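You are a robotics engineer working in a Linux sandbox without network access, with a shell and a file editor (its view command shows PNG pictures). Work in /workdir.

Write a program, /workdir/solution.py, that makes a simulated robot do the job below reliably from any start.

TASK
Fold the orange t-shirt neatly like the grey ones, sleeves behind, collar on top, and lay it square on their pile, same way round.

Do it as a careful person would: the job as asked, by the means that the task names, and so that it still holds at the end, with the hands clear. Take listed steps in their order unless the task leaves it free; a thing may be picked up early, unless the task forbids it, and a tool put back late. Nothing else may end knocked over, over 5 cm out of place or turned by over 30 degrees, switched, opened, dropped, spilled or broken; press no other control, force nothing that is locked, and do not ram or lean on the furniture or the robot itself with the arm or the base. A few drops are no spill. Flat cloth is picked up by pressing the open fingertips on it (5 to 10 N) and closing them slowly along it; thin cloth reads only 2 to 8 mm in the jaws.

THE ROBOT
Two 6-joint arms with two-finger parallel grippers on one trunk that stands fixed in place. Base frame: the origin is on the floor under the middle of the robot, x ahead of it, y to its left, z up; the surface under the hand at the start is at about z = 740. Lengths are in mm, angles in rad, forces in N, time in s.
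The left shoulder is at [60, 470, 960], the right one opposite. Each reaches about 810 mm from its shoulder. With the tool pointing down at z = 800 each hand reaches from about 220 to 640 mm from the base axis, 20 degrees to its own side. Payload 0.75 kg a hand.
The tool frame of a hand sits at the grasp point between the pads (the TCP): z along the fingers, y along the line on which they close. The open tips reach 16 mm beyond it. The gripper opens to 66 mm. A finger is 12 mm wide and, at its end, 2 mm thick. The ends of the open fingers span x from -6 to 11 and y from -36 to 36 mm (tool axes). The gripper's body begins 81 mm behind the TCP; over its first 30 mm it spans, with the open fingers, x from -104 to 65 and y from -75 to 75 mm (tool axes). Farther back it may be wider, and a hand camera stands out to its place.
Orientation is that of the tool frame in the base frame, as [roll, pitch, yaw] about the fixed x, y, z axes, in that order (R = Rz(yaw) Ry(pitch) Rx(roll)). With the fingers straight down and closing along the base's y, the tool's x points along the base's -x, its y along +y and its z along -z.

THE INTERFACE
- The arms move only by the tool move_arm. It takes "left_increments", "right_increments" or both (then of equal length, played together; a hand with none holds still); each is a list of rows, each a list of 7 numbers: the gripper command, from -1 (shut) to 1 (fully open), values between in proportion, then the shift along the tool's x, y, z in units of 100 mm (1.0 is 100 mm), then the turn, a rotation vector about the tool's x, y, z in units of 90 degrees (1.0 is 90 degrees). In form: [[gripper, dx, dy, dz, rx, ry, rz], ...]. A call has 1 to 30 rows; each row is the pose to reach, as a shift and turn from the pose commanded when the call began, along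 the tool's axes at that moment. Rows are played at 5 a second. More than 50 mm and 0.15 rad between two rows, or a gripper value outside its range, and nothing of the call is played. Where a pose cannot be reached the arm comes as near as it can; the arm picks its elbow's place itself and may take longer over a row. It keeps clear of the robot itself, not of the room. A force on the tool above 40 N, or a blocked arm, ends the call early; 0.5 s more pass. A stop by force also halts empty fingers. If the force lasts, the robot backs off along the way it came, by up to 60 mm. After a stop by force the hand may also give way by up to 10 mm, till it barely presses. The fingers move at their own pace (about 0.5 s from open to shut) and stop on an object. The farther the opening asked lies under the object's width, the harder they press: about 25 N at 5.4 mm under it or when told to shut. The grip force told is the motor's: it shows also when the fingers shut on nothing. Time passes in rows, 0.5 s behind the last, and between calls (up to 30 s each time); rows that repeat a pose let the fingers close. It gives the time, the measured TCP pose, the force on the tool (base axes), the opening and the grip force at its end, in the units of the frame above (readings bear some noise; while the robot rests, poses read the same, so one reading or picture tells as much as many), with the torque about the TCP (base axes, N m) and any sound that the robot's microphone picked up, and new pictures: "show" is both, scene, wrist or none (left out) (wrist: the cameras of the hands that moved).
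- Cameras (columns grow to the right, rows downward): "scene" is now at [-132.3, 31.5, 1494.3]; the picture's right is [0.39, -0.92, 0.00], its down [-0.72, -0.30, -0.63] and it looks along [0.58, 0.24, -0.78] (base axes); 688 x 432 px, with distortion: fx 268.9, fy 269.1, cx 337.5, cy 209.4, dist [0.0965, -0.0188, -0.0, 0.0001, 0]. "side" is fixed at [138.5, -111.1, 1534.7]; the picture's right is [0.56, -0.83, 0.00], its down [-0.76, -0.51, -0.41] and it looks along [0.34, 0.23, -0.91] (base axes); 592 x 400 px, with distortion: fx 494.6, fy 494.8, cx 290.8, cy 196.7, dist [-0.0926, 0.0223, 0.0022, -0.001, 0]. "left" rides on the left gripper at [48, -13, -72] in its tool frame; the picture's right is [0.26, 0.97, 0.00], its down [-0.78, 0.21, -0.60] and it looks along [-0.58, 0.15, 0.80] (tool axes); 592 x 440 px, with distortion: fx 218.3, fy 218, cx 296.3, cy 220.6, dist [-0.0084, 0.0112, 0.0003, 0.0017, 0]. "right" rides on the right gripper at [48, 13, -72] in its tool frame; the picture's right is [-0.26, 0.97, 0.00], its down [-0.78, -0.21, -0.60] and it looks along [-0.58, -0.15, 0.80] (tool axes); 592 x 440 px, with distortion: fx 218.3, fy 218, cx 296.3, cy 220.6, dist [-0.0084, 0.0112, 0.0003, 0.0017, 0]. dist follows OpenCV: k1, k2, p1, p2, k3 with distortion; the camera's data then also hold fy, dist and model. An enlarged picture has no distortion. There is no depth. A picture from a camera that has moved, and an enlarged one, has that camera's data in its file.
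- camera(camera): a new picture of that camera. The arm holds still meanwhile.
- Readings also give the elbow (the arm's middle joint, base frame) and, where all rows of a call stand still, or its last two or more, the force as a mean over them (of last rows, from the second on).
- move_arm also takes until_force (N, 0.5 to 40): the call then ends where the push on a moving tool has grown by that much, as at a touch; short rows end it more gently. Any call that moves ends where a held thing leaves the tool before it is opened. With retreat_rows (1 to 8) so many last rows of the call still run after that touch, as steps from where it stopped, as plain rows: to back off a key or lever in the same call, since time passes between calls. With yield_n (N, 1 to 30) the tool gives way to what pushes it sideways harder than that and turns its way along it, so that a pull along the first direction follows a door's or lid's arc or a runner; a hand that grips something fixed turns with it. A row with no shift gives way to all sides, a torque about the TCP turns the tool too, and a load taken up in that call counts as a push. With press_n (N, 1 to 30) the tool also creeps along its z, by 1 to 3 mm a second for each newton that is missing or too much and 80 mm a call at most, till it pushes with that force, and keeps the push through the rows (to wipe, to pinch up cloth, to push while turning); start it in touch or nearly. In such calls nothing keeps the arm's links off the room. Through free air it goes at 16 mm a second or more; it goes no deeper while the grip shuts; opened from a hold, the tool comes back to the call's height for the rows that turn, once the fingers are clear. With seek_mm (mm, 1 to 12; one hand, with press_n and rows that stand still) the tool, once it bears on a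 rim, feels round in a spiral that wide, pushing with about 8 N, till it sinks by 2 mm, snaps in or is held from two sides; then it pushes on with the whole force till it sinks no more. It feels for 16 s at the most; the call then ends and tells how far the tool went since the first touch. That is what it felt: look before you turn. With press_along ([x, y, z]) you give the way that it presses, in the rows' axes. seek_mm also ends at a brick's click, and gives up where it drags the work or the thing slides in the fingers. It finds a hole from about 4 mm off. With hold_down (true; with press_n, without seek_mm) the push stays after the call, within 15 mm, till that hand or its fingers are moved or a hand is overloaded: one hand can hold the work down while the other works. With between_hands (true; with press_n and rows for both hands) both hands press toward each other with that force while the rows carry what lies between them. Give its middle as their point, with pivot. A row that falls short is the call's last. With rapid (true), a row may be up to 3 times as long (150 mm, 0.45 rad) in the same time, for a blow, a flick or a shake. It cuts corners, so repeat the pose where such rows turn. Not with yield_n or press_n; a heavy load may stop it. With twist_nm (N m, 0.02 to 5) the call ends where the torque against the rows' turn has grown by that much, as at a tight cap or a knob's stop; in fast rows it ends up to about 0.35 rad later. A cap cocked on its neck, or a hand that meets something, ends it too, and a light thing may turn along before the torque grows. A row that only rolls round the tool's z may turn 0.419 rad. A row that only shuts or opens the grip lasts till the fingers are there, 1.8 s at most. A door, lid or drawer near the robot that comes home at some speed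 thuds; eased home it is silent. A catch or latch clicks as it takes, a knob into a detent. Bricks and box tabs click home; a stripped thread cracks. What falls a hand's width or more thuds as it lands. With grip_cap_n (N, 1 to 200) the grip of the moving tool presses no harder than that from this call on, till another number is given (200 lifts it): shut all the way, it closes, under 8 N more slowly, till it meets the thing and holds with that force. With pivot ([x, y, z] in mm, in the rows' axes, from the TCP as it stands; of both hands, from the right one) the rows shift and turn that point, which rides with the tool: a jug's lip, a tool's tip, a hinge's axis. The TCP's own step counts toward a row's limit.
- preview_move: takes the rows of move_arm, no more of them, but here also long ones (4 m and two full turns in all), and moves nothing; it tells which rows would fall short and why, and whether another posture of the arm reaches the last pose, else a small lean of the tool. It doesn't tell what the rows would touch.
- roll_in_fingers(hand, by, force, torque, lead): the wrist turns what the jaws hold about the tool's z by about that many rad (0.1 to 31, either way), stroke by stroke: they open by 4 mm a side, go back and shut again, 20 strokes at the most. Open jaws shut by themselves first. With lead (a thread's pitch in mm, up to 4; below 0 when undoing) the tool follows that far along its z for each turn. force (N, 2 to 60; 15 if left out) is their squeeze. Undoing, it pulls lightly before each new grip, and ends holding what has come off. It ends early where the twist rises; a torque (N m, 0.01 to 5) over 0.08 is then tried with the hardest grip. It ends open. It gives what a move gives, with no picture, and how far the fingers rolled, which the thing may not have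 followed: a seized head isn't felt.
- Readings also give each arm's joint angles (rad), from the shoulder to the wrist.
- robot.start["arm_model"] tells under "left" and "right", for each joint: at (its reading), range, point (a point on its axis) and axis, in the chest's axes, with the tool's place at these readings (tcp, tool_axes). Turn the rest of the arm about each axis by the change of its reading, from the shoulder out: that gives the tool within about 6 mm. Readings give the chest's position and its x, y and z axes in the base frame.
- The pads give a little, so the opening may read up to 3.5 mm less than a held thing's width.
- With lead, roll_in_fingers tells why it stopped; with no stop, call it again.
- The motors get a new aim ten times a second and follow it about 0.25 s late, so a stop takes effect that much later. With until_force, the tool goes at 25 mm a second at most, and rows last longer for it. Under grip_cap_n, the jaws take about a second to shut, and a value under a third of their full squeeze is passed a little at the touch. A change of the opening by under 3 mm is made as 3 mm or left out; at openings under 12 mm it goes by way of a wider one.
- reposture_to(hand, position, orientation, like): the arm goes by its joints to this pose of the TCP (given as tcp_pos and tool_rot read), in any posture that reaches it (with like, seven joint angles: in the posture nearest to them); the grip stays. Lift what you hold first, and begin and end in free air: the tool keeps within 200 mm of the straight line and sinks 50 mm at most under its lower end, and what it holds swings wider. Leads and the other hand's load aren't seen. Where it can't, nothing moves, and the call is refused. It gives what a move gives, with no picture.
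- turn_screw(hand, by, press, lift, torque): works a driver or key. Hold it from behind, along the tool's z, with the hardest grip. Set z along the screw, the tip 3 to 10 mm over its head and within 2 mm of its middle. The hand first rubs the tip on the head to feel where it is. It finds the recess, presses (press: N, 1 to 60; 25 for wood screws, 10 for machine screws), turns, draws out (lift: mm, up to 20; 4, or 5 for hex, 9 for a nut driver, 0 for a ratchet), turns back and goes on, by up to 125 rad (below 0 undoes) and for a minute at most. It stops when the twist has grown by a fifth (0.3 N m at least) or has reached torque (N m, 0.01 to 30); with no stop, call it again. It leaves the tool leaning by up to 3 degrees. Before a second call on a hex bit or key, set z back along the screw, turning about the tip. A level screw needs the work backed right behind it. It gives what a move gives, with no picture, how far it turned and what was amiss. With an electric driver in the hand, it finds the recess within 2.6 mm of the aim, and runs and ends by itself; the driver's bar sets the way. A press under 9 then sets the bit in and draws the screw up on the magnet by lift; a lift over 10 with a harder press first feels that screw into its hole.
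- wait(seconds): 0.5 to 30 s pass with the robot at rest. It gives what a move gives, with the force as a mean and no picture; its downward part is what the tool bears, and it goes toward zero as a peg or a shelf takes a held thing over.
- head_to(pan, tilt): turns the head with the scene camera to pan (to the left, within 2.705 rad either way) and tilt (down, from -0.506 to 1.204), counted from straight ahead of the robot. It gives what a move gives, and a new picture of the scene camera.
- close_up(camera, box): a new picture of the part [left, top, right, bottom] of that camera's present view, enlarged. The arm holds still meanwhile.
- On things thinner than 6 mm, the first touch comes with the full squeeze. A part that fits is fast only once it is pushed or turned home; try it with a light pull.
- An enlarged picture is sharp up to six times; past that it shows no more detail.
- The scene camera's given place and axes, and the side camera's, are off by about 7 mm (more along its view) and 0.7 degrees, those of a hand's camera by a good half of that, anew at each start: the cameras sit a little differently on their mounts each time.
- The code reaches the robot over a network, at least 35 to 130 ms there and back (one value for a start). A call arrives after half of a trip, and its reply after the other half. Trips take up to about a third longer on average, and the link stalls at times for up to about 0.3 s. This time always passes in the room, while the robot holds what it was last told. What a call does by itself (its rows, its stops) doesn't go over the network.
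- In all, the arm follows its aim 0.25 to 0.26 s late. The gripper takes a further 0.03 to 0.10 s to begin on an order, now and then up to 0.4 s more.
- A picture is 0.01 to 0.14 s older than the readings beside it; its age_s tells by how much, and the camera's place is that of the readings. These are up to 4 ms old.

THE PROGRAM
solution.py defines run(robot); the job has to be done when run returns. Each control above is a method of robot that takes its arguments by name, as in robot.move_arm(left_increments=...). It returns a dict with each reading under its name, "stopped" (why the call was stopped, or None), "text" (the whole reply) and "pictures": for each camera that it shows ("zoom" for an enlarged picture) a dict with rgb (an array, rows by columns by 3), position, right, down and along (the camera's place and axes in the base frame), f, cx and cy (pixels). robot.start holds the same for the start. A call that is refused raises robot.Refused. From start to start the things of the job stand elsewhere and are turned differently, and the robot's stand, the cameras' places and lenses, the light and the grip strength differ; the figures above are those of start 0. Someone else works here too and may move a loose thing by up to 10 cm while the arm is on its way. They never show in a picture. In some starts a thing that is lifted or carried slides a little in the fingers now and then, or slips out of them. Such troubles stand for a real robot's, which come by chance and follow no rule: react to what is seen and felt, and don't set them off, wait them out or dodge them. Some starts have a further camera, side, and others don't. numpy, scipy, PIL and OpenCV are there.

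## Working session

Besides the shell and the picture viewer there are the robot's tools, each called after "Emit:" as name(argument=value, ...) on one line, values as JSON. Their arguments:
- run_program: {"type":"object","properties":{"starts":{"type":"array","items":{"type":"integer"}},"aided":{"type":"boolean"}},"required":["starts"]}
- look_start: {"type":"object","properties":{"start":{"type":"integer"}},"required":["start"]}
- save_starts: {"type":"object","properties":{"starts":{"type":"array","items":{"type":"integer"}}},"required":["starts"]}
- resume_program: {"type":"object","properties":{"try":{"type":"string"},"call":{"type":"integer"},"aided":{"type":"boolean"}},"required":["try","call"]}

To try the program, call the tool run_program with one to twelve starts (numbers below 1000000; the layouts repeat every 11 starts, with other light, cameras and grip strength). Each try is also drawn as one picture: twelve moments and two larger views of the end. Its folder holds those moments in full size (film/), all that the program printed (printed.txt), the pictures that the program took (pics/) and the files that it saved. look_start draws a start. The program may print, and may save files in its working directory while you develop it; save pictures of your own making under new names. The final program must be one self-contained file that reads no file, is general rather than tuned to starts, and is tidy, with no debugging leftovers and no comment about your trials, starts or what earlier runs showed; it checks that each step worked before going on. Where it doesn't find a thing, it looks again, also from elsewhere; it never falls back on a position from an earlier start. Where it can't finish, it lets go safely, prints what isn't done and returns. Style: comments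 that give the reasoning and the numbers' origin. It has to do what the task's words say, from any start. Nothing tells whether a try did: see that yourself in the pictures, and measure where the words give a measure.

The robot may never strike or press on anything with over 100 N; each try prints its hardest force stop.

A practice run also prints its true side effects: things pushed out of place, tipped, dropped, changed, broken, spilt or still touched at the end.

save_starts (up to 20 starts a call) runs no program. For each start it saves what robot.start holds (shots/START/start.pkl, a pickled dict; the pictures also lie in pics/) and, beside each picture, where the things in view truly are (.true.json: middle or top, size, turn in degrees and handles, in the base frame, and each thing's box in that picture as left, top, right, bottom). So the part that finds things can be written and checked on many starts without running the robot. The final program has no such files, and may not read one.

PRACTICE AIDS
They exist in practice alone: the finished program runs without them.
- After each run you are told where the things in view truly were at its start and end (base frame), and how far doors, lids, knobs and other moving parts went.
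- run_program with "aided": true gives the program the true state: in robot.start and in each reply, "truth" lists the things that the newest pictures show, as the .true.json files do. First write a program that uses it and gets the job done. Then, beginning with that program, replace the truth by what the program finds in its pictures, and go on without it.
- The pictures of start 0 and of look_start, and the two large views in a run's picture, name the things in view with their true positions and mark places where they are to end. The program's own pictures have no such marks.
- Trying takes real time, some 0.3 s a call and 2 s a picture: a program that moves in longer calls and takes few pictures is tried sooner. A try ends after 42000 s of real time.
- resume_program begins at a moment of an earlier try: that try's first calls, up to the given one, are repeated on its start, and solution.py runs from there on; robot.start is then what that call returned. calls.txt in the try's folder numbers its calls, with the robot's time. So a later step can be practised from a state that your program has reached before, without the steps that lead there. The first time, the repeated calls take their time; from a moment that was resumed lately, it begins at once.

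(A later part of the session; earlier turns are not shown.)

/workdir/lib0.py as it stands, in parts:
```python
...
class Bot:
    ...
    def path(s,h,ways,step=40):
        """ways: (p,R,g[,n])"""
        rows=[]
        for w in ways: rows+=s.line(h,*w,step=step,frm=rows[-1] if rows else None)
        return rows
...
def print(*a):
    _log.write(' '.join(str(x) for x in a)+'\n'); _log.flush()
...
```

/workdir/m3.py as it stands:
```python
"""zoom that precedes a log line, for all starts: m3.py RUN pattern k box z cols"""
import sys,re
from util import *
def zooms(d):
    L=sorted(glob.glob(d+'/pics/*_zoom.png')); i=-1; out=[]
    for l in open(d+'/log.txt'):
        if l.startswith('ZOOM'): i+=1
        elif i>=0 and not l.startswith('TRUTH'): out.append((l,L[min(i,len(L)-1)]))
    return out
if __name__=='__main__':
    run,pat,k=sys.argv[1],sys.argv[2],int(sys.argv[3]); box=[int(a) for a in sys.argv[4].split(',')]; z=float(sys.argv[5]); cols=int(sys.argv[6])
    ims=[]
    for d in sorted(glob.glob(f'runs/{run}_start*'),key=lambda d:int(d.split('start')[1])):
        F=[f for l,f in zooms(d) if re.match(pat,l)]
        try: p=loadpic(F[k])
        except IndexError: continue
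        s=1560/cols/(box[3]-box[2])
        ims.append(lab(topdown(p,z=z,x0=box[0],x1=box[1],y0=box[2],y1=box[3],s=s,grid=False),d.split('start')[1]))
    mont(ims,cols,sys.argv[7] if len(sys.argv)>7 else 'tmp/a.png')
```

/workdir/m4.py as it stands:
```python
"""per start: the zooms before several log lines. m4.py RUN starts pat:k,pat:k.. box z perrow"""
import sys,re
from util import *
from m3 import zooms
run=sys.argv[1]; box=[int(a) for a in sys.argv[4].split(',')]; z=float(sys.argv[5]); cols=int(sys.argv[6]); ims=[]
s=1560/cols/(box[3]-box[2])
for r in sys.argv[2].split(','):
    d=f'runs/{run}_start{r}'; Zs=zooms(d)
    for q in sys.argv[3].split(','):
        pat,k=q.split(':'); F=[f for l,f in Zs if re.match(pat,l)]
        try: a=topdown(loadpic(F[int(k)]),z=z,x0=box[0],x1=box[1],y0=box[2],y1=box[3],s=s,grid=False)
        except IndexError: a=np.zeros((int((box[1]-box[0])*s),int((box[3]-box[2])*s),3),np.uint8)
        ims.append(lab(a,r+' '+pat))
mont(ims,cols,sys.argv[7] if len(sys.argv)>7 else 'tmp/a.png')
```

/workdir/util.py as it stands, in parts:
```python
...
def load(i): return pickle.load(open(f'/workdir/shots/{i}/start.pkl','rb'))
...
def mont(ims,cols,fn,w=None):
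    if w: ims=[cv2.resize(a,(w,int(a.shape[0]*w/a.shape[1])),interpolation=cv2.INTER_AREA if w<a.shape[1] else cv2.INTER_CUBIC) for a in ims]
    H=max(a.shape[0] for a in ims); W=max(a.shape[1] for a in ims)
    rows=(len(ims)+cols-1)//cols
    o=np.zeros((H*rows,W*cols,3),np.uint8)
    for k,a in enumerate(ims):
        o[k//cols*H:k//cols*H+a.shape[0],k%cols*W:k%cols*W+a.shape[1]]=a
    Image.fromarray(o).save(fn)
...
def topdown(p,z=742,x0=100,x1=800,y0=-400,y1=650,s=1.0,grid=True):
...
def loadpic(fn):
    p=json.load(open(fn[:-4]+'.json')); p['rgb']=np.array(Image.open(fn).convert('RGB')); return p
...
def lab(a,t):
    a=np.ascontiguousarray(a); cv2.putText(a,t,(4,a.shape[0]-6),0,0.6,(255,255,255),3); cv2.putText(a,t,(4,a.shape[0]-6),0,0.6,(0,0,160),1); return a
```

View /workdir/tmp/a.png

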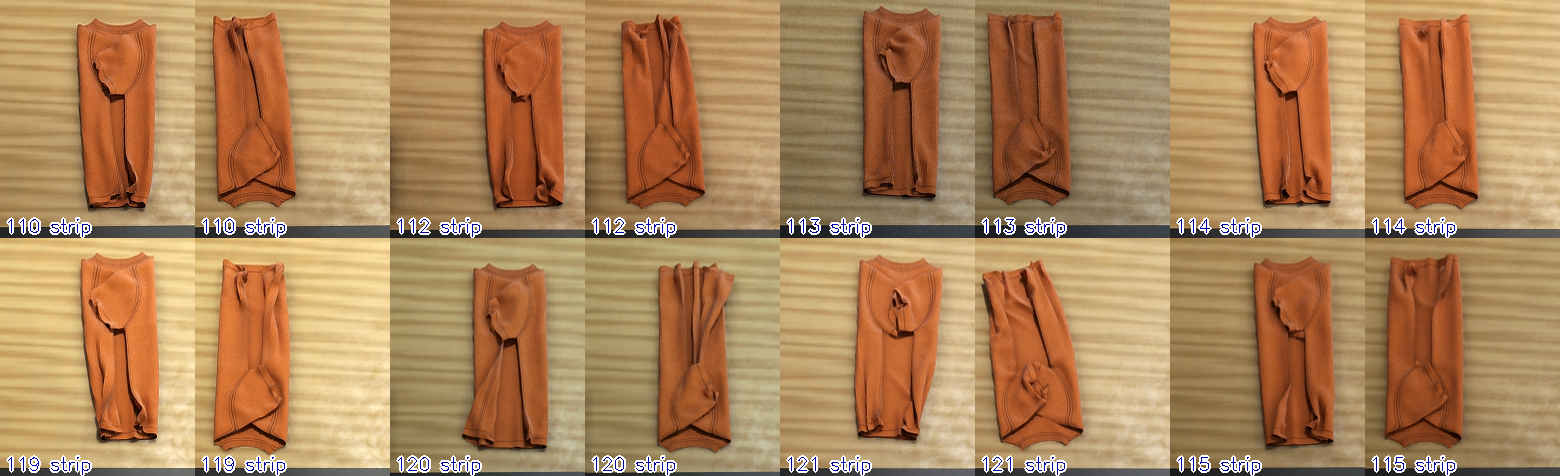

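View /workdir/tmp/b.png

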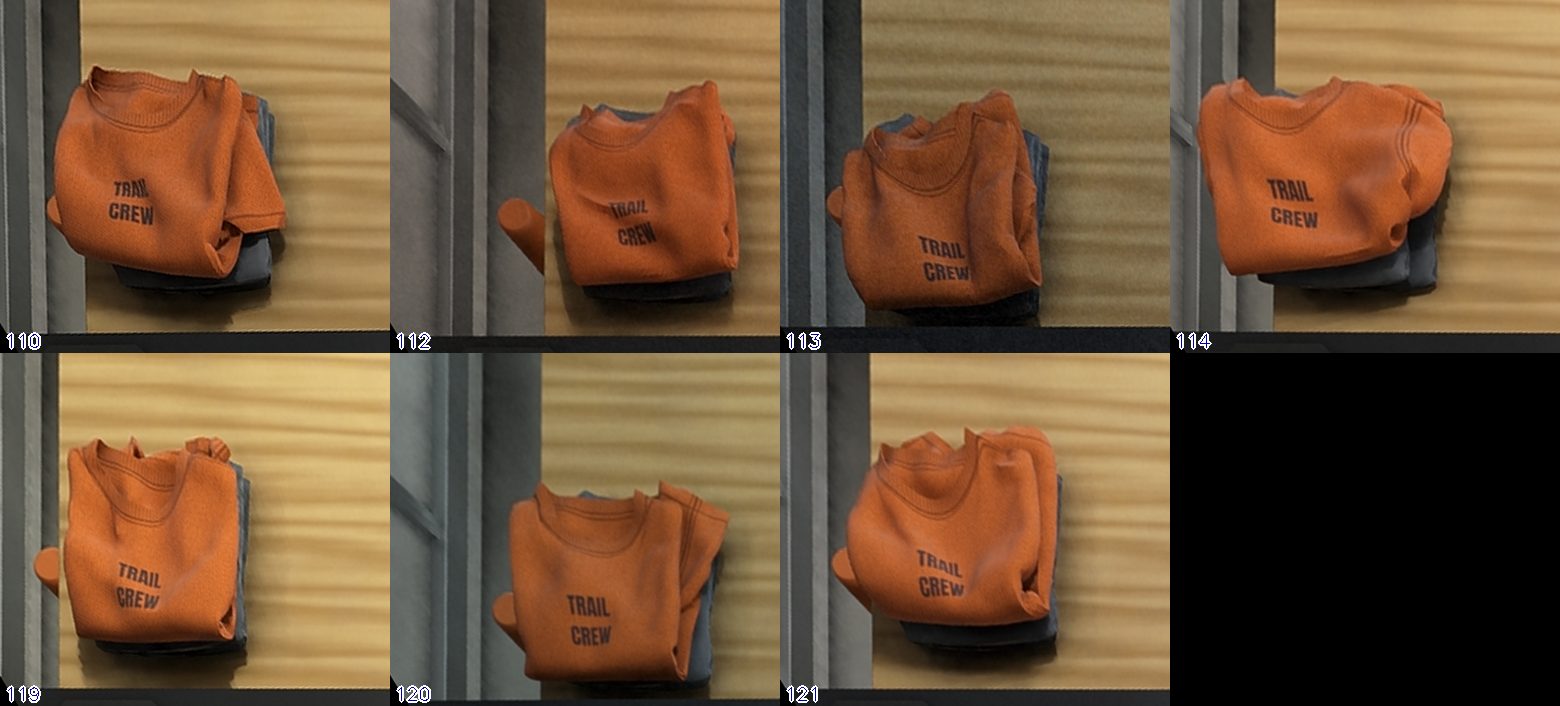

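```bash
cd /workdir && python3 m4.py 011 110,112,113,114,119,120,121 packet:0,hang:0,rest:0,placed:0 190,560,0,600 775 4 tmp/a.png; python3 - <<'E'
from PIL import Image
a=Image.open('/workdir/tmp/a.png'); print(a.size)
E
for s in 115 117 118; do echo == $s; grep -v "TRUTH\|ZOOM" runs/011_start$s/log.txt | cut -c1-200 | tail -32; done
```

```text
(1564, 1687)
== 115
strip F(497,111,-0.2) 454x179 pile F(330,405,-0.9)
fold goal F(203,112,-0.2)
above    t=128.4 l p=[298.2 177.1 780. ] e=[ 3.2 -2.5  5.8] tilt=24 F=[ 0.6 -0.8  1.6] w=59.7 ff=0.1
above    t=128.4 r p=[290.3  47.5 775.1] e=[-4.3  2.8  0.9] tilt=23 F=[-1.1 -1.   2.4] w=60.0 ff=0.1
   changed 0
   offset left [2. 3. 0.] 0.989 11595
   offset right [3. 4. 0.] 0.987 11175
level    t=129.7 l p=[298.1 180.2 772. ] e=[ 2.9 -3.9  5.3] tilt=24 F=[0.6 0.3 1.6] w=59.7 ff=0.0
level    t=129.7 r p=[295.8  48.1 768.4] e=[-4.4  1.2 -1.3] tilt=23 F=[-3.6 -5.6  1.8] w=60.0 ff=0.1
press    t=131.8 l p=[297.4 180.4 747.8] e=[ 2.2 -3.6  4.7] tilt=24 F=[-0.6  1.   2. ] w=59.7 ff=0.0
press    t=131.8 r p=[294.9  48.4 752.6] e=[-5.3  1.5  6.4] tilt=23 F=[ -8.  -17.5  17.2] w=58.0 ff=2.5
trim     t=133.0 l p=[297.7 180.5 745.9] e=[ 2.6 -3.5  7.1] tilt=24 F=[-3.9  7.3 12.5] w=60.0 ff=0.6
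trim     t=133.0 r p=[294.9  48.3 752.6] e=[-5.3  1.3  2.4] tilt=23 F=[ -6.6 -13.2  11.8] w=58.0 ff=2.3
trim     t=134.2 l p=[297.5 181.2 745.6] e=[ 2.4 -2.8  3.5] tilt=24 F=[ 1.4 -1.8  2. ] w=59.4 ff=0.1
trim     t=134.2 r p=[294.7  48.5 752.7] e=[-5.5  1.5 -0.2] tilt=23 F=[-3.1 -6.1 10.4] w=58.0 ff=1.0
trim     t=135.4 l p=[297.8 180.5 745.9] e=[ 2.6 -3.6  8.1] tilt=24 F=[-5.   6.7 12.8] w=60.3 ff=1.7
trim     t=136.6 l p=[297.5 181.  745.7] e=[ 2.3 -3.   4.5] tilt=24 F=[-1.2  0.2  6. ] w=59.7 ff=0.1
   offset left [2. 2. 0.] 0.995 9476
   miss left [-0.4  0.6  0. ]
   offset right [ 3. -2.  0.] 0.984 10475
   miss right [ 2.8 -5.6  0. ]
pinch    t=140.3 l p=[326.6 183.5 770.9] e=[-0.5 -0.4 -4.2] tilt=23 F=[ 2.1 -3.5 -4.5] w=3.2 ff=33.0
pinch    t=140.3 r p=[325.4  45.2 771.1] e=[ -6.8  -1.7 -15.7] tilt=22 F=[ 0.5  0.1 -3.2] w=4.6 ff=32.2
   grasp 52.78862365229338 back 46.762474175658994 height 308 [array([54.4, 66.9]), array([ 51.2, -61.8])]
lift     t=144.1 l p=[ 251.7  182.1 1040.4] e=[-0.5 -1.1 -7. ] tilt=21 F=[ 0.6 -1.7 -3.3] w=3.2 ff=32.9
lift     t=144.1 r p=[ 250.7   47.2 1032.2] e=[ -2.1   0.8 -18.5] tilt=21 F=[ 0.8  2.3 -2.7] w=4.6 ff=33.4
lay      t=149.1 l p=[384.7 181.9 763.3] e=[-1.4 -0.8  2.3] tilt=33 F=[-5.   2.   2.4] w=3.2 ff=32.8
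lay      t=149.1 r p=[393.9  52.6 789.3] e=[ 4.1  6.6 28.3] tilt=34 F=[-13.2 -14.6   8.8] w=4.6 ff=32.5
laid
release  t=150.8 l p=[385.2 181.7 764.3] e=[ -53.4  -27.  -146.6] tilt=33 F=[-1.6  1.1 -0.2] w=13.0 ff=0.2
release  t=150.8 r p=[396.4  55.2 798.3] e=[ -44.7   37.3 -112.3] tilt=34 F=[1.7 1.6 0.1] w=11.6 ff=0.3
CUT stopped in row 1 (right hand): the force on the tool passed its limit at 40 N (the readings are from after the stop); the commanded pose is now the measured one ['t: 150.8', 'head pan, tilt: [0.20
== 117
turn     t=87.8 r p=[606.3 -35.8 742.3] e=[-7.2  6.1 -7.5] tilt=34 F=[4.7 5.2 2.8] w=0.0 ff=25.9
trim     t=89.0 r p=[606.4 -35.9 742.4] e=[-7.1  6.  -2.4] tilt=34 F=[3.8 4.8 4.5] w=0.0 ff=25.5
trim     t=90.2 r p=[606.6 -35.8 742.3] e=[-6.9  6.1  1.5] tilt=34 F=[-7.2 -4.1  7. ] w=0.0 ff=25.3
turn     t=92.8 l p=[400.5 110.6 747.4] e=[-10.3  -7.6  -1.2] tilt=15 F=[-3.4 -2.  11.7] w=0.0 ff=25.7
turn     t=92.8 r p=[569.7 -92.7 742.9] e=[-0.3  5.6  2. ] tilt=16 F=[8.6 7.2 6.1] w=0.0 ff=25.4
trim     t=94.0 r p=[569.7 -92.8 742.9] e=[-0.3  5.5  4.8] tilt=16 F=[5.4 5.2 7.5] w=0.0 ff=26.0
turn     t=95.8 l p=[468.3 139.  747.5] e=[-9.2 -5.  -1.4] tilt=15 F=[-7.2  1.6 11.6] w=0.0 ff=25.7
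turn     t=95.8 r p=[ 511.5 -126.4  743.3] e=[ 7.7 -2.4  4.8] tilt=16 F=[7.5 4.5 8.3] w=0.0 ff=26.0
turn     t=97.6 l p=[539.9 134.4 746.7] e=[-8.1 -4.3 -1.9] tilt=15 F=[-8.4  3.5 12.6] w=0.0 ff=25.7
turn     t=97.6 r p=[ 446.2 -111.8  743.1] e=[12.5 -7.1  4.9] tilt=16 F=[6.6 2.2 9.7] w=0.0 ff=25.4
trim     t=98.8 l p=[539.8 134.5 746.8] e=[-8.3 -4.3 -3.7] tilt=15 F=[-8.3  3.1 10.3] w=0.0 ff=25.7
turn     t=100.8 l p=[598.9 110.6 746.9] e=[-3.2  1.  -2.8] tilt=18 F=[-7.4  4.7 11.6] w=0.0 ff=25.5
turn     t=100.8 r p=[391.7 -47.3 742.3] e=[11.6 -7.2  5. ] tilt=16 F=[-1.8 -6.9 10.5] w=0.0 ff=25.3
turn     t=103.4 l p=[632.   71.8 750.4] e=[ 7.9 12.5  1. ] tilt=33 F=[ 0.9  1.9 11.4] w=0.0 ff=25.5
turn     t=103.4 r p=[370.5  38.1 741.2] e=[11.9 -7.4  4.7] tilt=16 F=[-2.8 -8.4 10.7] w=0.0 ff=25.6
rise     t=104.8 l p=[587.2  88.8 817.1] e=[ -4.6   6.  -32.3] tilt=30 F=[ 9.4 -7.1 -1.8] w=0.0 ff=25.4
rise     t=104.8 r p=[338.    6.2 817.8] e=[ -0.5  -4.7 -18.7] tilt=14 F=[ 3.2  7.5 -2.4] w=0.0 ff=25.8
park     t=109.0 l p=[330.  539.5 991.7] e=[-0.  -0.5 -8.3] tilt=2 F=[ 0.4  0.1 -3.5] w=65.9 ff=0.1
park     t=109.0 r p=[ 325.7 -439.6  993.4] e=[-4.3  0.4 -6.6] tilt=1 F=[ 0.1  0.4 -3.4] w=65.9 ff=0.1
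aside [ 3.  -3.8  0. ]
strip F(494,60,9.0) 457x240 pile F(337,376,2.2)
fold goal F(230,19,9.0)
above    t=113.3 l p=[274.7 131.5 770.1] e=[-2.9  5.9 -4.2] tilt=22 F=[ 0.3 -0.5  3.6] w=59.9 ff=0.0
above    t=113.3 r p=[306.7 -71.  774.3] e=[-1.4 -2.8  0.1] tilt=23 F=[0.7 0.8 2.9] w=59.9 ff=0.0
   changed 0
   offset left [ 9. -6.  0.] 0.97 11309
   offset right [ 10. -22.   0.] 0.993 12889
level    t=114.7 l p=[282.  125.4 764.4] e=[-6.2  9.2 -8.3] tilt=21 F=[-2.8  4.1  1.7] w=59.9 ff=0.1
level    t=114.7 r p=[318.4 -91.4 766. ] e=[-0.5 -2.9 -4.1] tilt=23 F=[1.  2.2 0.3] w=59.9 ff=0.2
press    t=116.2 l p=[280.3 125.  752.5] e=[-8.   8.8  3.4] tilt=21 F=[ 5.4 -2.9  3.5] w=58.3 ff=0.1
press    t=116.2 r p=[318.5 -91.1 748.4] e=[-0.5 -2.5  1.8] tilt=23 F=[0.3 0.  4.4] w=59.9 ff=0.0
CUT stopped in row 4 (left hand): the force on the tool passed its limit at 48 N (the readings are from after the stop); the commanded pose is now the measured one ['t: 116.2', 'head pan, tilt: [0.202
== 118
   offset right [-42. -41.   0.] 0.994 10657
   miss right [ -9.8 -18.8   0. ]
pinch    t=65.8 r p=[282.5  98.7 771.3] e=[ -2.2  -6.2 -28.4] tilt=23 F=[ 2.9  8.8 -3.5] w=0.0 ff=22.9
MISSED ['right']
back     t=66.6 r p=[283.  101.4 771.9] e=[ -1.6  -3.6 -13.8] tilt=24 F=[1.5 4.4 0.4] w=0.0 ff=23.0
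release  t=69.2 r p=[251.7  89.1 909.1] e=[  1.3  -4.6 -30.7] tilt=23 F=[ 0.2  0.5 -4.3] w=30.0 ff=0.1
above    t=71.1 r p=[291.  140.3 749.8] e=[ -3.8  -4.8 -12.8] tilt=23 F=[-2.7 -8.9  2. ] w=63.2 ff=0.1
   offset right [-24. -21.   0.] 0.984 10716
level    t=72.0 r p=[280.3 123.  747.1] e=[  7.3  -3.9 -19.1] tilt=24 F=[ 4.7 12.5 -0.4] w=62.8 ff=0.1
press    t=73.5 r p=[279.2 125.1 747.3] e=[ 6.2 -1.9 -0.9] tilt=25 F=[-0.5 -5.2 11.5] w=62.4 ff=0.0
trim     t=74.7 r p=[279.2 125.  747.3] e=[ 6.2 -2.  -3.4] tilt=25 F=[-0.5 -6.4 10.7] w=62.4 ff=0.1
trim     t=75.9 r p=[279.1 124.9 747.3] e=[ 6.1 -2.1 -5.3] tilt=25 F=[ 0.2 -3.9  8.7] w=62.4 ff=0.1
   offset right [-27. -28.   0.] 0.979 10042
   miss right [-11.3  -7.8   0. ]
hop      t=77.5 r p=[263.2 116.8 765.3] e=[ 1.5 -2.3 -7.4] tilt=24 F=[2.2 1.2 5.8] w=63.2 ff=0.1
press    t=78.3 r p=[263.5 119.1 765.4] e=[ 1.8 -0.  12.8] tilt=25 F=[-0.3 -4.5  9.9] w=63.2 ff=0.2
CUT None ['t: 78.3', "right hand out of reach, approached as far as the arm can: row 1 (row 1: the arm would meet the robot's body; short by 5.0 mm and 0.0 rad)", 'head pan, tilt: [0.202, 0.951]']
press    t=79.0 r p=[263.5 119.1 765.3] e=[ 1.8 -0.  12.7] tilt=25 F=[-1.4 -5.5 10.7] w=63.2 ff=0.0
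CUT None ['t: 79.0', "right hand out of reach, approached as far as the arm can: row 1 (row 1: the arm would meet the robot's body; short by 10.0 mm and 0.0 rad)", 'head pan, tilt: [0.202, 0.951]']
press    t=79.8 r p=[263.5 119.1 765.2] e=[ 1.8 -0.  12.6] tilt=25 F=[-0.2 -5.5 10.3] w=63.2 ff=0.0
CUT None ['t: 79.8', "right hand out of reach, approached as far as the arm can: row 1 (row 1: the arm would meet the robot's body; short by 13.0 mm and 0.0 rad)", 'head pan, tilt: [0.202, 0.951]']
press    t=80.6 r p=[263.5 119.1 765.2] e=[ 1.8 -0.  12.6] tilt=25 F=[-1.  -6.3 12.1] w=63.2 ff=0.1
CUT None ['t: 80.6', "right hand out of reach, approached as far as the arm can: row 1 (row 1: the arm would meet the robot's body; short by 13.0 mm and 0.0 rad)", 'head pan, tilt: [0.202, 0.951]']
press    t=81.3 r p=[263.5 119.1 765.2] e=[ 1.8 -0.  12.6] tilt=25 F=[-0.4 -5.8 11.6] w=63.2 ff=0.1
CUT None ['t: 81.3', "right hand out of reach, approached as far as the arm can: row 1 (row 1: the arm would meet the robot's body; short by 12.0 mm and 0.0 rad)", 'head pan, tilt: [0.202, 0.951]']
trim     t=82.5 r p=[263.5 119.1 765.2] e=[ 0.  -0.  -2.6] tilt=25 F=[ 0.7 -1.4 10.4] w=63.2 ff=0.3
   offset right [-40. -43.   0.] 0.985 10871
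   miss right [ -8.8 -17.    0. ]
pinch    t=85.5 r p=[285.6  88.3 769.8] e=[ -4.7  -9.1 -32. ] tilt=22 F=[ 1.3  4.2 -3.8] w=0.0 ff=24.6
MISSED ['right']
back     t=86.3 r p=[286.6  92.4 771.4] e=[ -3.8  -5.  -16.4] tilt=23 F=[0.8 0.7 0.4] w=0.0 ff=24.1
release  t=88.8 r p=[252.9  80.4 911.7] e=[ -3.3  -6.9 -30.7] tilt=22 F=[-0.2  0.9 -4.2] w=30.0 ff=0.1
```

View /workdir/tmp/a.png

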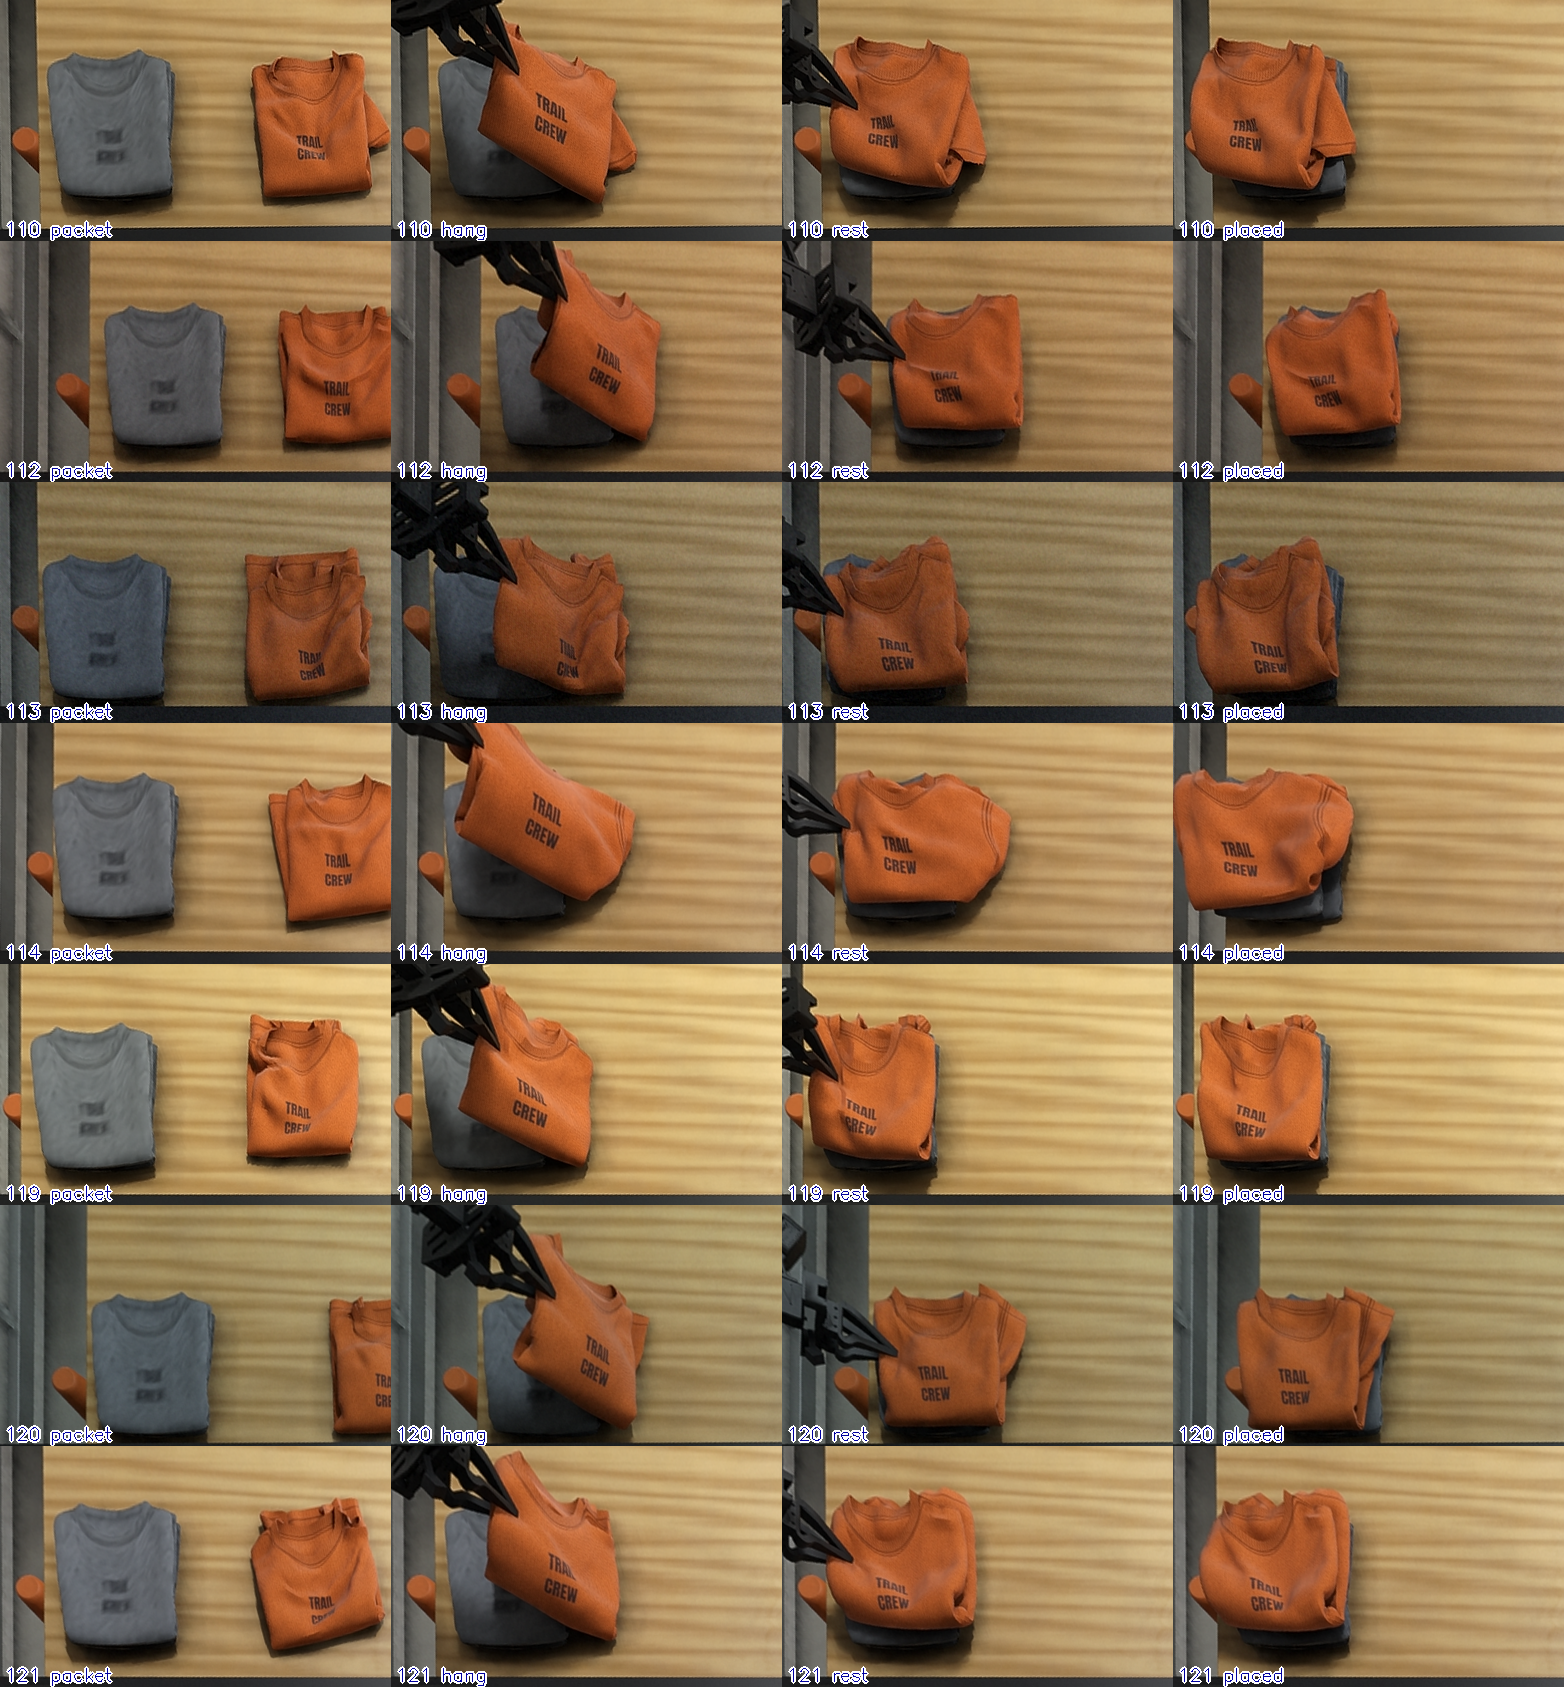

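```bash
cd /workdir && cat > tmp/q.py <<'E'
import sys; sys.path.insert(0,'/workdir')
from util import *
import re
def zooms(d):
    L=sorted(glob.glob(d+'/pics/*_zoom.png')); i=-1; out=[]
    key='ZOOM' if 'ZOOM' in open(d+'/log.txt').read() else 'TRUTH orange'
    for l in open(d+'/log.txt'):
        if l.startswith(key): i+=1
        elif i>=0 and not l.startswith('TRUTH'): out.append((l,L[min(i,len(L)-1)]))
    return out
ims=[]
for k in (0,1):
  for d in ['009_start10','009_start21','009_start54','009_start76','011_start110','011_start112','011_start119','011_start120']:
    l,f=[(l,f) for l,f in zooms('runs/'+d) if l.startswith('strip')][k]
    x,y=map(float,re.search(r'F\((-?\d+),(-?\d+)',l).groups())
    ims.append(lab(topdown(loadpic(f),z=747,x0=x-250,x1=x+250,y0=y-125,y1=y+125,s=1.0,grid=False),d[2:].replace('_start',' ')))
mont(ims,8,'tmp/a.png')
E
python3 tmp/q.py; ls runs/011_start115/film runs/011_start115/pics | tail -30
```

```text
055_zoom.json
055_zoom.png
058_zoom.json
058_zoom.png
059_left.json
059_left.png
060_right.json
060_right.png
067_left.json
067_left.png
068_right.json
068_right.png
076_zoom.json
076_zoom.png
079_zoom.json
079_zoom.png
099_zoom.json
099_zoom.png
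101_zoom.json
101_zoom.png
102_left.json
102_left.png
103_right.json
103_right.png
111_left.json
111_left.png
112_right.json
112_right.png
118_zoom.json
118_zoom.png
```

View /workdir/tmp/a.png

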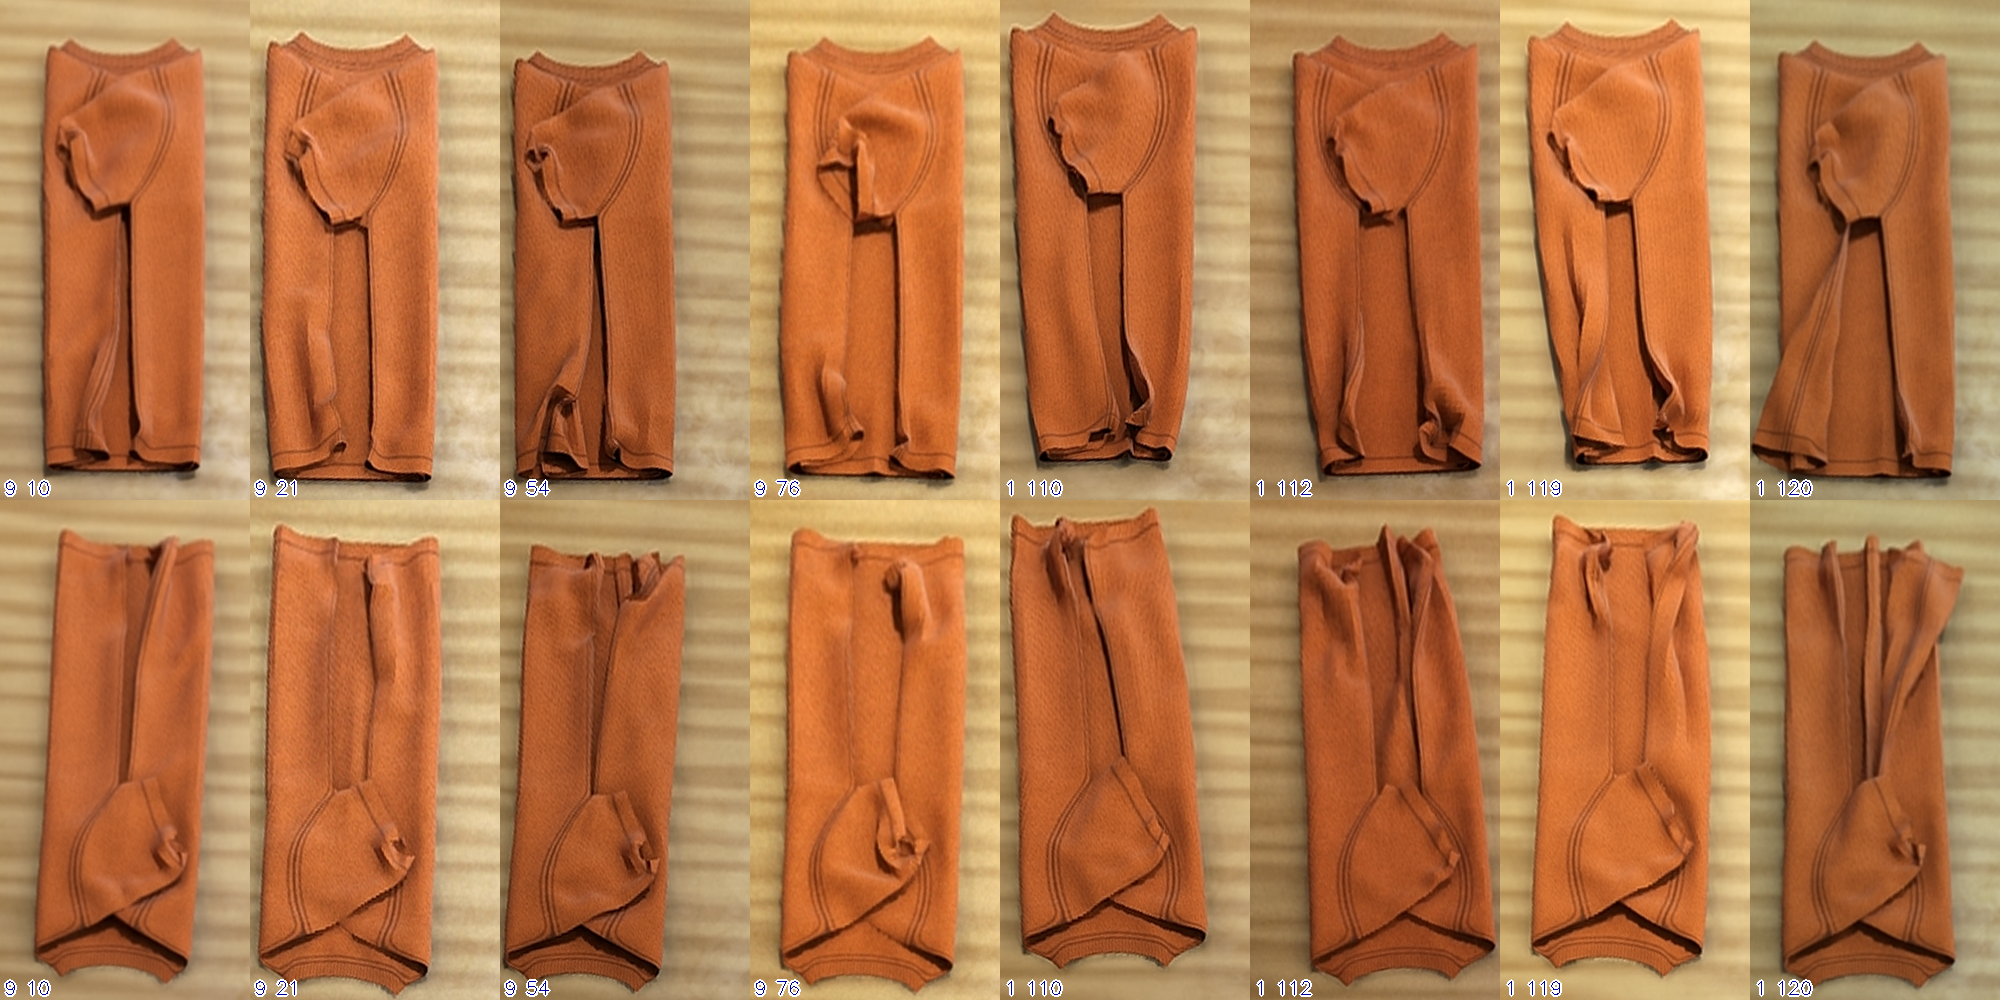

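View /workdir/runs/011_start115/film.png

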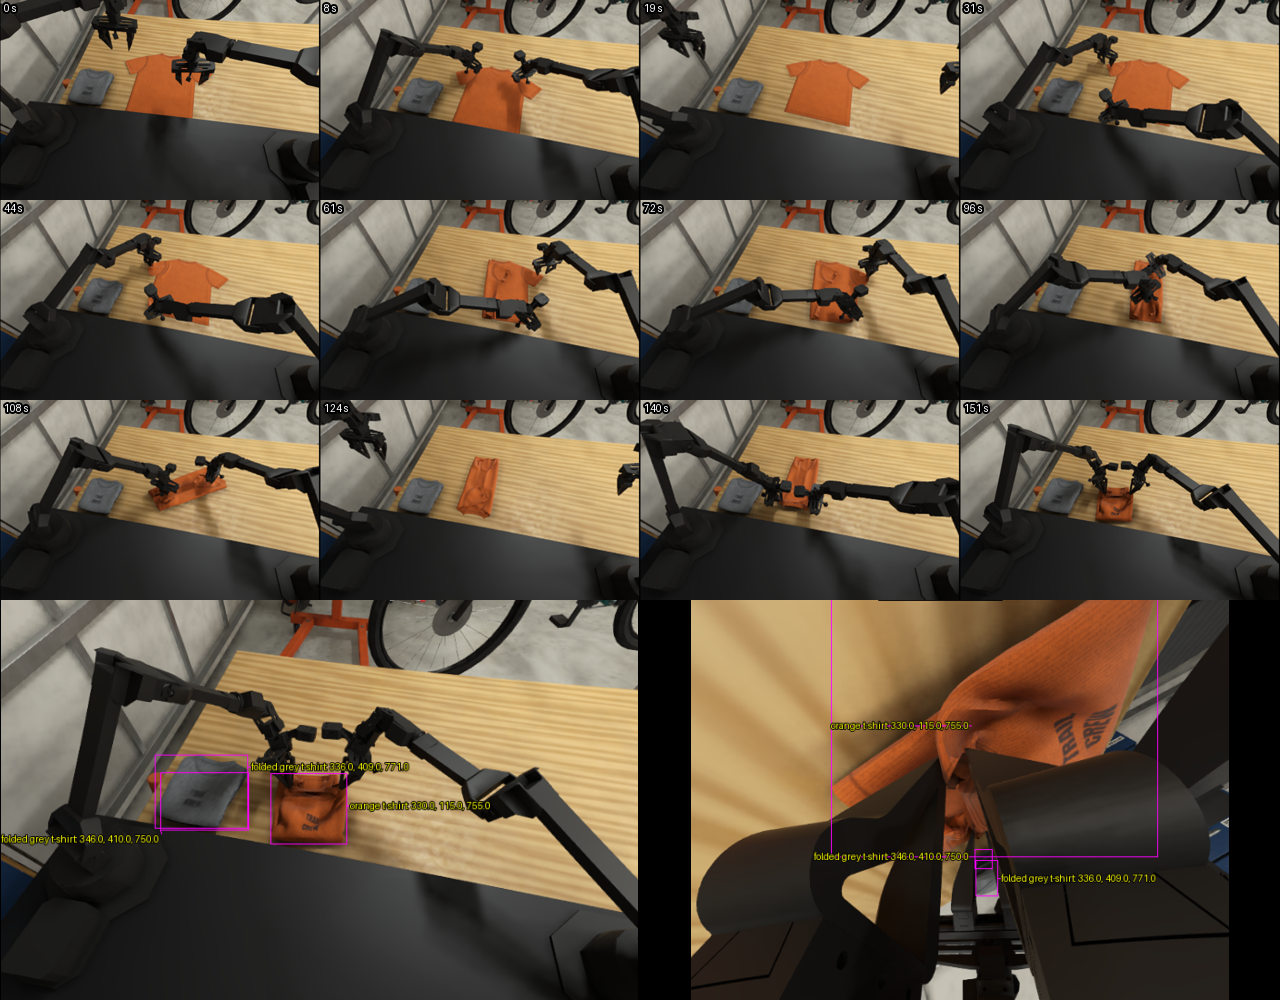

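```bash
cd /workdir && for d in runs/009_start10 runs/009_start54 runs/009_start32 runs/011_*; do echo $d $(python3 - $d <<'E'
import sys,re
t=None;o=[]
for l in open(sys.argv[1]+'/log.txt'):
    if l.startswith('TRUTH orange'): t=re.search(r"'top_z': (\d+)",l)[1]
    elif re.match('strip|packet|placed',l): o.append(l.split()[0]+':'+t+' '+(re.search(r'\d+x\d+',l) or [''])[0])
print(' | '.join(o))
E
); done; python3 - <<'E'
import sys; sys.path.insert(0,'/workdir')
from util import *
s=load(110); m=s['arm_model']['right']
for k,v in m.items(): print(k,v)
print(s['right_joint angles'])
E
grep -h "rest\|placed\|packet\|pinched\|grasp" runs/011_*/log.txt | cut -c1-150
```

```text
runs/009_start10 strip:772 | strip:774 | packet:786 | placed:823 | placed:821
runs/009_start54 strip:776 | strip:776 | packet:784 | packet:783 | packet:784 | placed:828 | placed:827
runs/009_start32 strip:775 | strip:773 | packet:792 | placed:826 | placed:820
runs/011_start110 strip:780 442x175 | strip:776 451x174 | packet:783 225x181 | placed:822 218x221
runs/011_start111
runs/011_start112 strip:778 442x184 | strip:774 451x177 | packet:784 224x186 | placed:825 213x191
runs/011_start113 strip:768 444x178 | strip:764 449x181 | packet:788 233x192 | placed:828 230x202
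runs/011_start114 strip:776 440x173 | strip:771 451x170 | packet:780 224x187 | placed:823 261x211
runs/011_start115 strip:771 441x176 | strip:769 454x179
runs/011_start116
runs/011_start117 strip:774 443x261 | strip:771 457x240
runs/011_start118
runs/011_start119 strip:777 441x170 | strip:776 449x169 | packet:782 226x175 | placed:831 218x181
runs/011_start120 strip:770 437x175 | strip:770 447x162 | packet:783 223x181 | placed:822 269x176
runs/011_start121 strip:773 434x191 | strip:775 441x196 | packet:783 226x191 | placed:828 253x203
at [1.06814, 0.35954, 0.0, 1.09607, -0.00087, 1.70065, 1.06343]
range [[-3.05433, 3.05433], [-1.81514, 1.22173], [0.0, 0.0], [0.03491, 3.10669], [-3.05433, 3.05433], [-1.8326, 2.19911], [-3.05433, 3.05433]]
point [[60.0, -470.0, -48.1], [60.0, -470.0, 0.0], [60.0, -470.0, 0.0], [137.7, -328.6, 259.9], [233.4, -154.6, 282.8], [281.3, -67.5, 294.3], [280.6, -68.9, 189.6]]
axis [[0.0, 0.0, 1.0], [-0.8763, 0.4818, 0.0], [0.0, 0.0, 0.0], [-0.8763, 0.4818, 0.0], [0.4786, 0.8705, 0.1148], [-0.8762, 0.4819, -0.0008], [-0.0064, -0.0133, -0.9999]]
slides [False, False, False, False, False, False, False]
tcp [280.1, -70.2, 94.6]
tool_axes [[-1.0, -0.0038, 0.0057], [-0.0039, 0.9999, -0.0133], [-0.0056, -0.0133, -0.9999]]
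[1.068, 0.36, 0.0, 1.096, 0.0, 1.7, 1.063]
   grasp 49.23288369701703 back -0.6887364982218159 height 274 [array([49.2, 69.4]), array([ 49.3, -68.3])]
packet F(376,103,6.7) 225x181 pile F(363,409,2.6) [  -1.  -306.4]
   pinched at -3.224558558031136 43.78726215330535
rest 36.426472607738646 u [-111.7  115.6]
rest 7.24795196394976 u [-106.3  116.1]
placed F(364,429,-2.6) 218x221 [ 1.8 20.8] -5.176542811799322
   grasp 54.24419643642804 back 2.0858709647148754 height 270 [array([53.2, 67.5]), array([ 55.3, -67. ])]
packet F(373,95,1.6) 224x186 pile F(357,362,2.7) [   2.9 -267.3]
   pinched at 0.2400061848242594 46.44706196502333
rest 25.23833645009198 u [-98.2 106.8]
rest 3.5900414687501865 u [-99.2 115.5]
placed F(363,357,2.4) 213x191 [ 5.9 -5.3] -0.23656978445064336
   grasp 60.3078876659938 back 45.18428317911455 height 298 [array([58.2, 73.6]), array([ 62.4, -74.3])]
packet F(342,120,1.9) 233x192 pile F(326,425,0.2) [  15.5 -304.9]
   pinched at 8.315349470248554 43.38819006560561
rest 26.88896585205117 u [-108.4  121.1]
rest -6.948336188169947 u [-109.2  120.2]
placed F(329,432,-0.2) 230x202 [3.5 7.1] -0.3736364962754114
   grasp 52.825898965028216 back -9.079276986200146 height 264 [array([56. , 63.5]), array([ 49.7, -63.1])]
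packet F(380,82,5.7) 224x187 pile F(368,417,2.4) [  -1.9 -335. ]
   pinched at 0.4293272394181501 42.733981636009005
rest 50 u [-101.5  100.8]
rest 37.15924650241408 u [-100.8  105.5]
placed F(362,448,-26.4) 261x211 [-4.7 31.4] -28.809086640746628
   grasp 52.78862365229338 back 46.762474175658994 height 308 [array([54.4, 66.9]), array([ 51.2, -61.8])]
   grasp 57.87586257903072 back 1.3812903752454917 height 266 [array([57.8, 62.1]), array([ 58. , -62.2])]
packet F(386,138,-0.0) 226x175 pile F(354,456,3.5) [  12.3 -318.6]
   pinched at -3.30067150154027 55.28801557181214
rest 7.866133986944959 u [-111.9  113.7]
rest 0.850089613144732 u [-109.5  112. ]
placed F(355,457,0.2) 218x181 [0.7 1.7] -3.33430572592641
   grasp 52.853228498260165 back 36.56783748154419 height 300 [array([55. , 57.7]), array([ 50.7, -57.9])]
packet F(342,-5,-2.4) 223x181 pile F(330,361,1.4) [   2.7 -366.3]
   pinched at -0.2542825932463745 41.712964883014116
rest 38.50837234613938 u [-107.8  104.8]
rest 5.760603845482322 u [-109.9  103.3]
placed F(326,382,-40.1) 269x176 [-3.9 21.3] -41.486588254879216
   grasp 53.835201471747666 back -1.4827023756155306 height 268 [array([56.9, 76.9]), array([ 50.8, -80.4])]
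packet F(378,112,9.6) 226x191 pile F(363,417,1.7) [   6.3 -304.9]
   pinched at -6.348561550945301 45.578726928788214
rest 24.90191370018441 u [-99.1 114.9]
rest -0.9022150081932523 u [-99.9 115.2]
placed F(374,424,-24.8) 253x203 [11.7  6.8] -26.572242583077102
```

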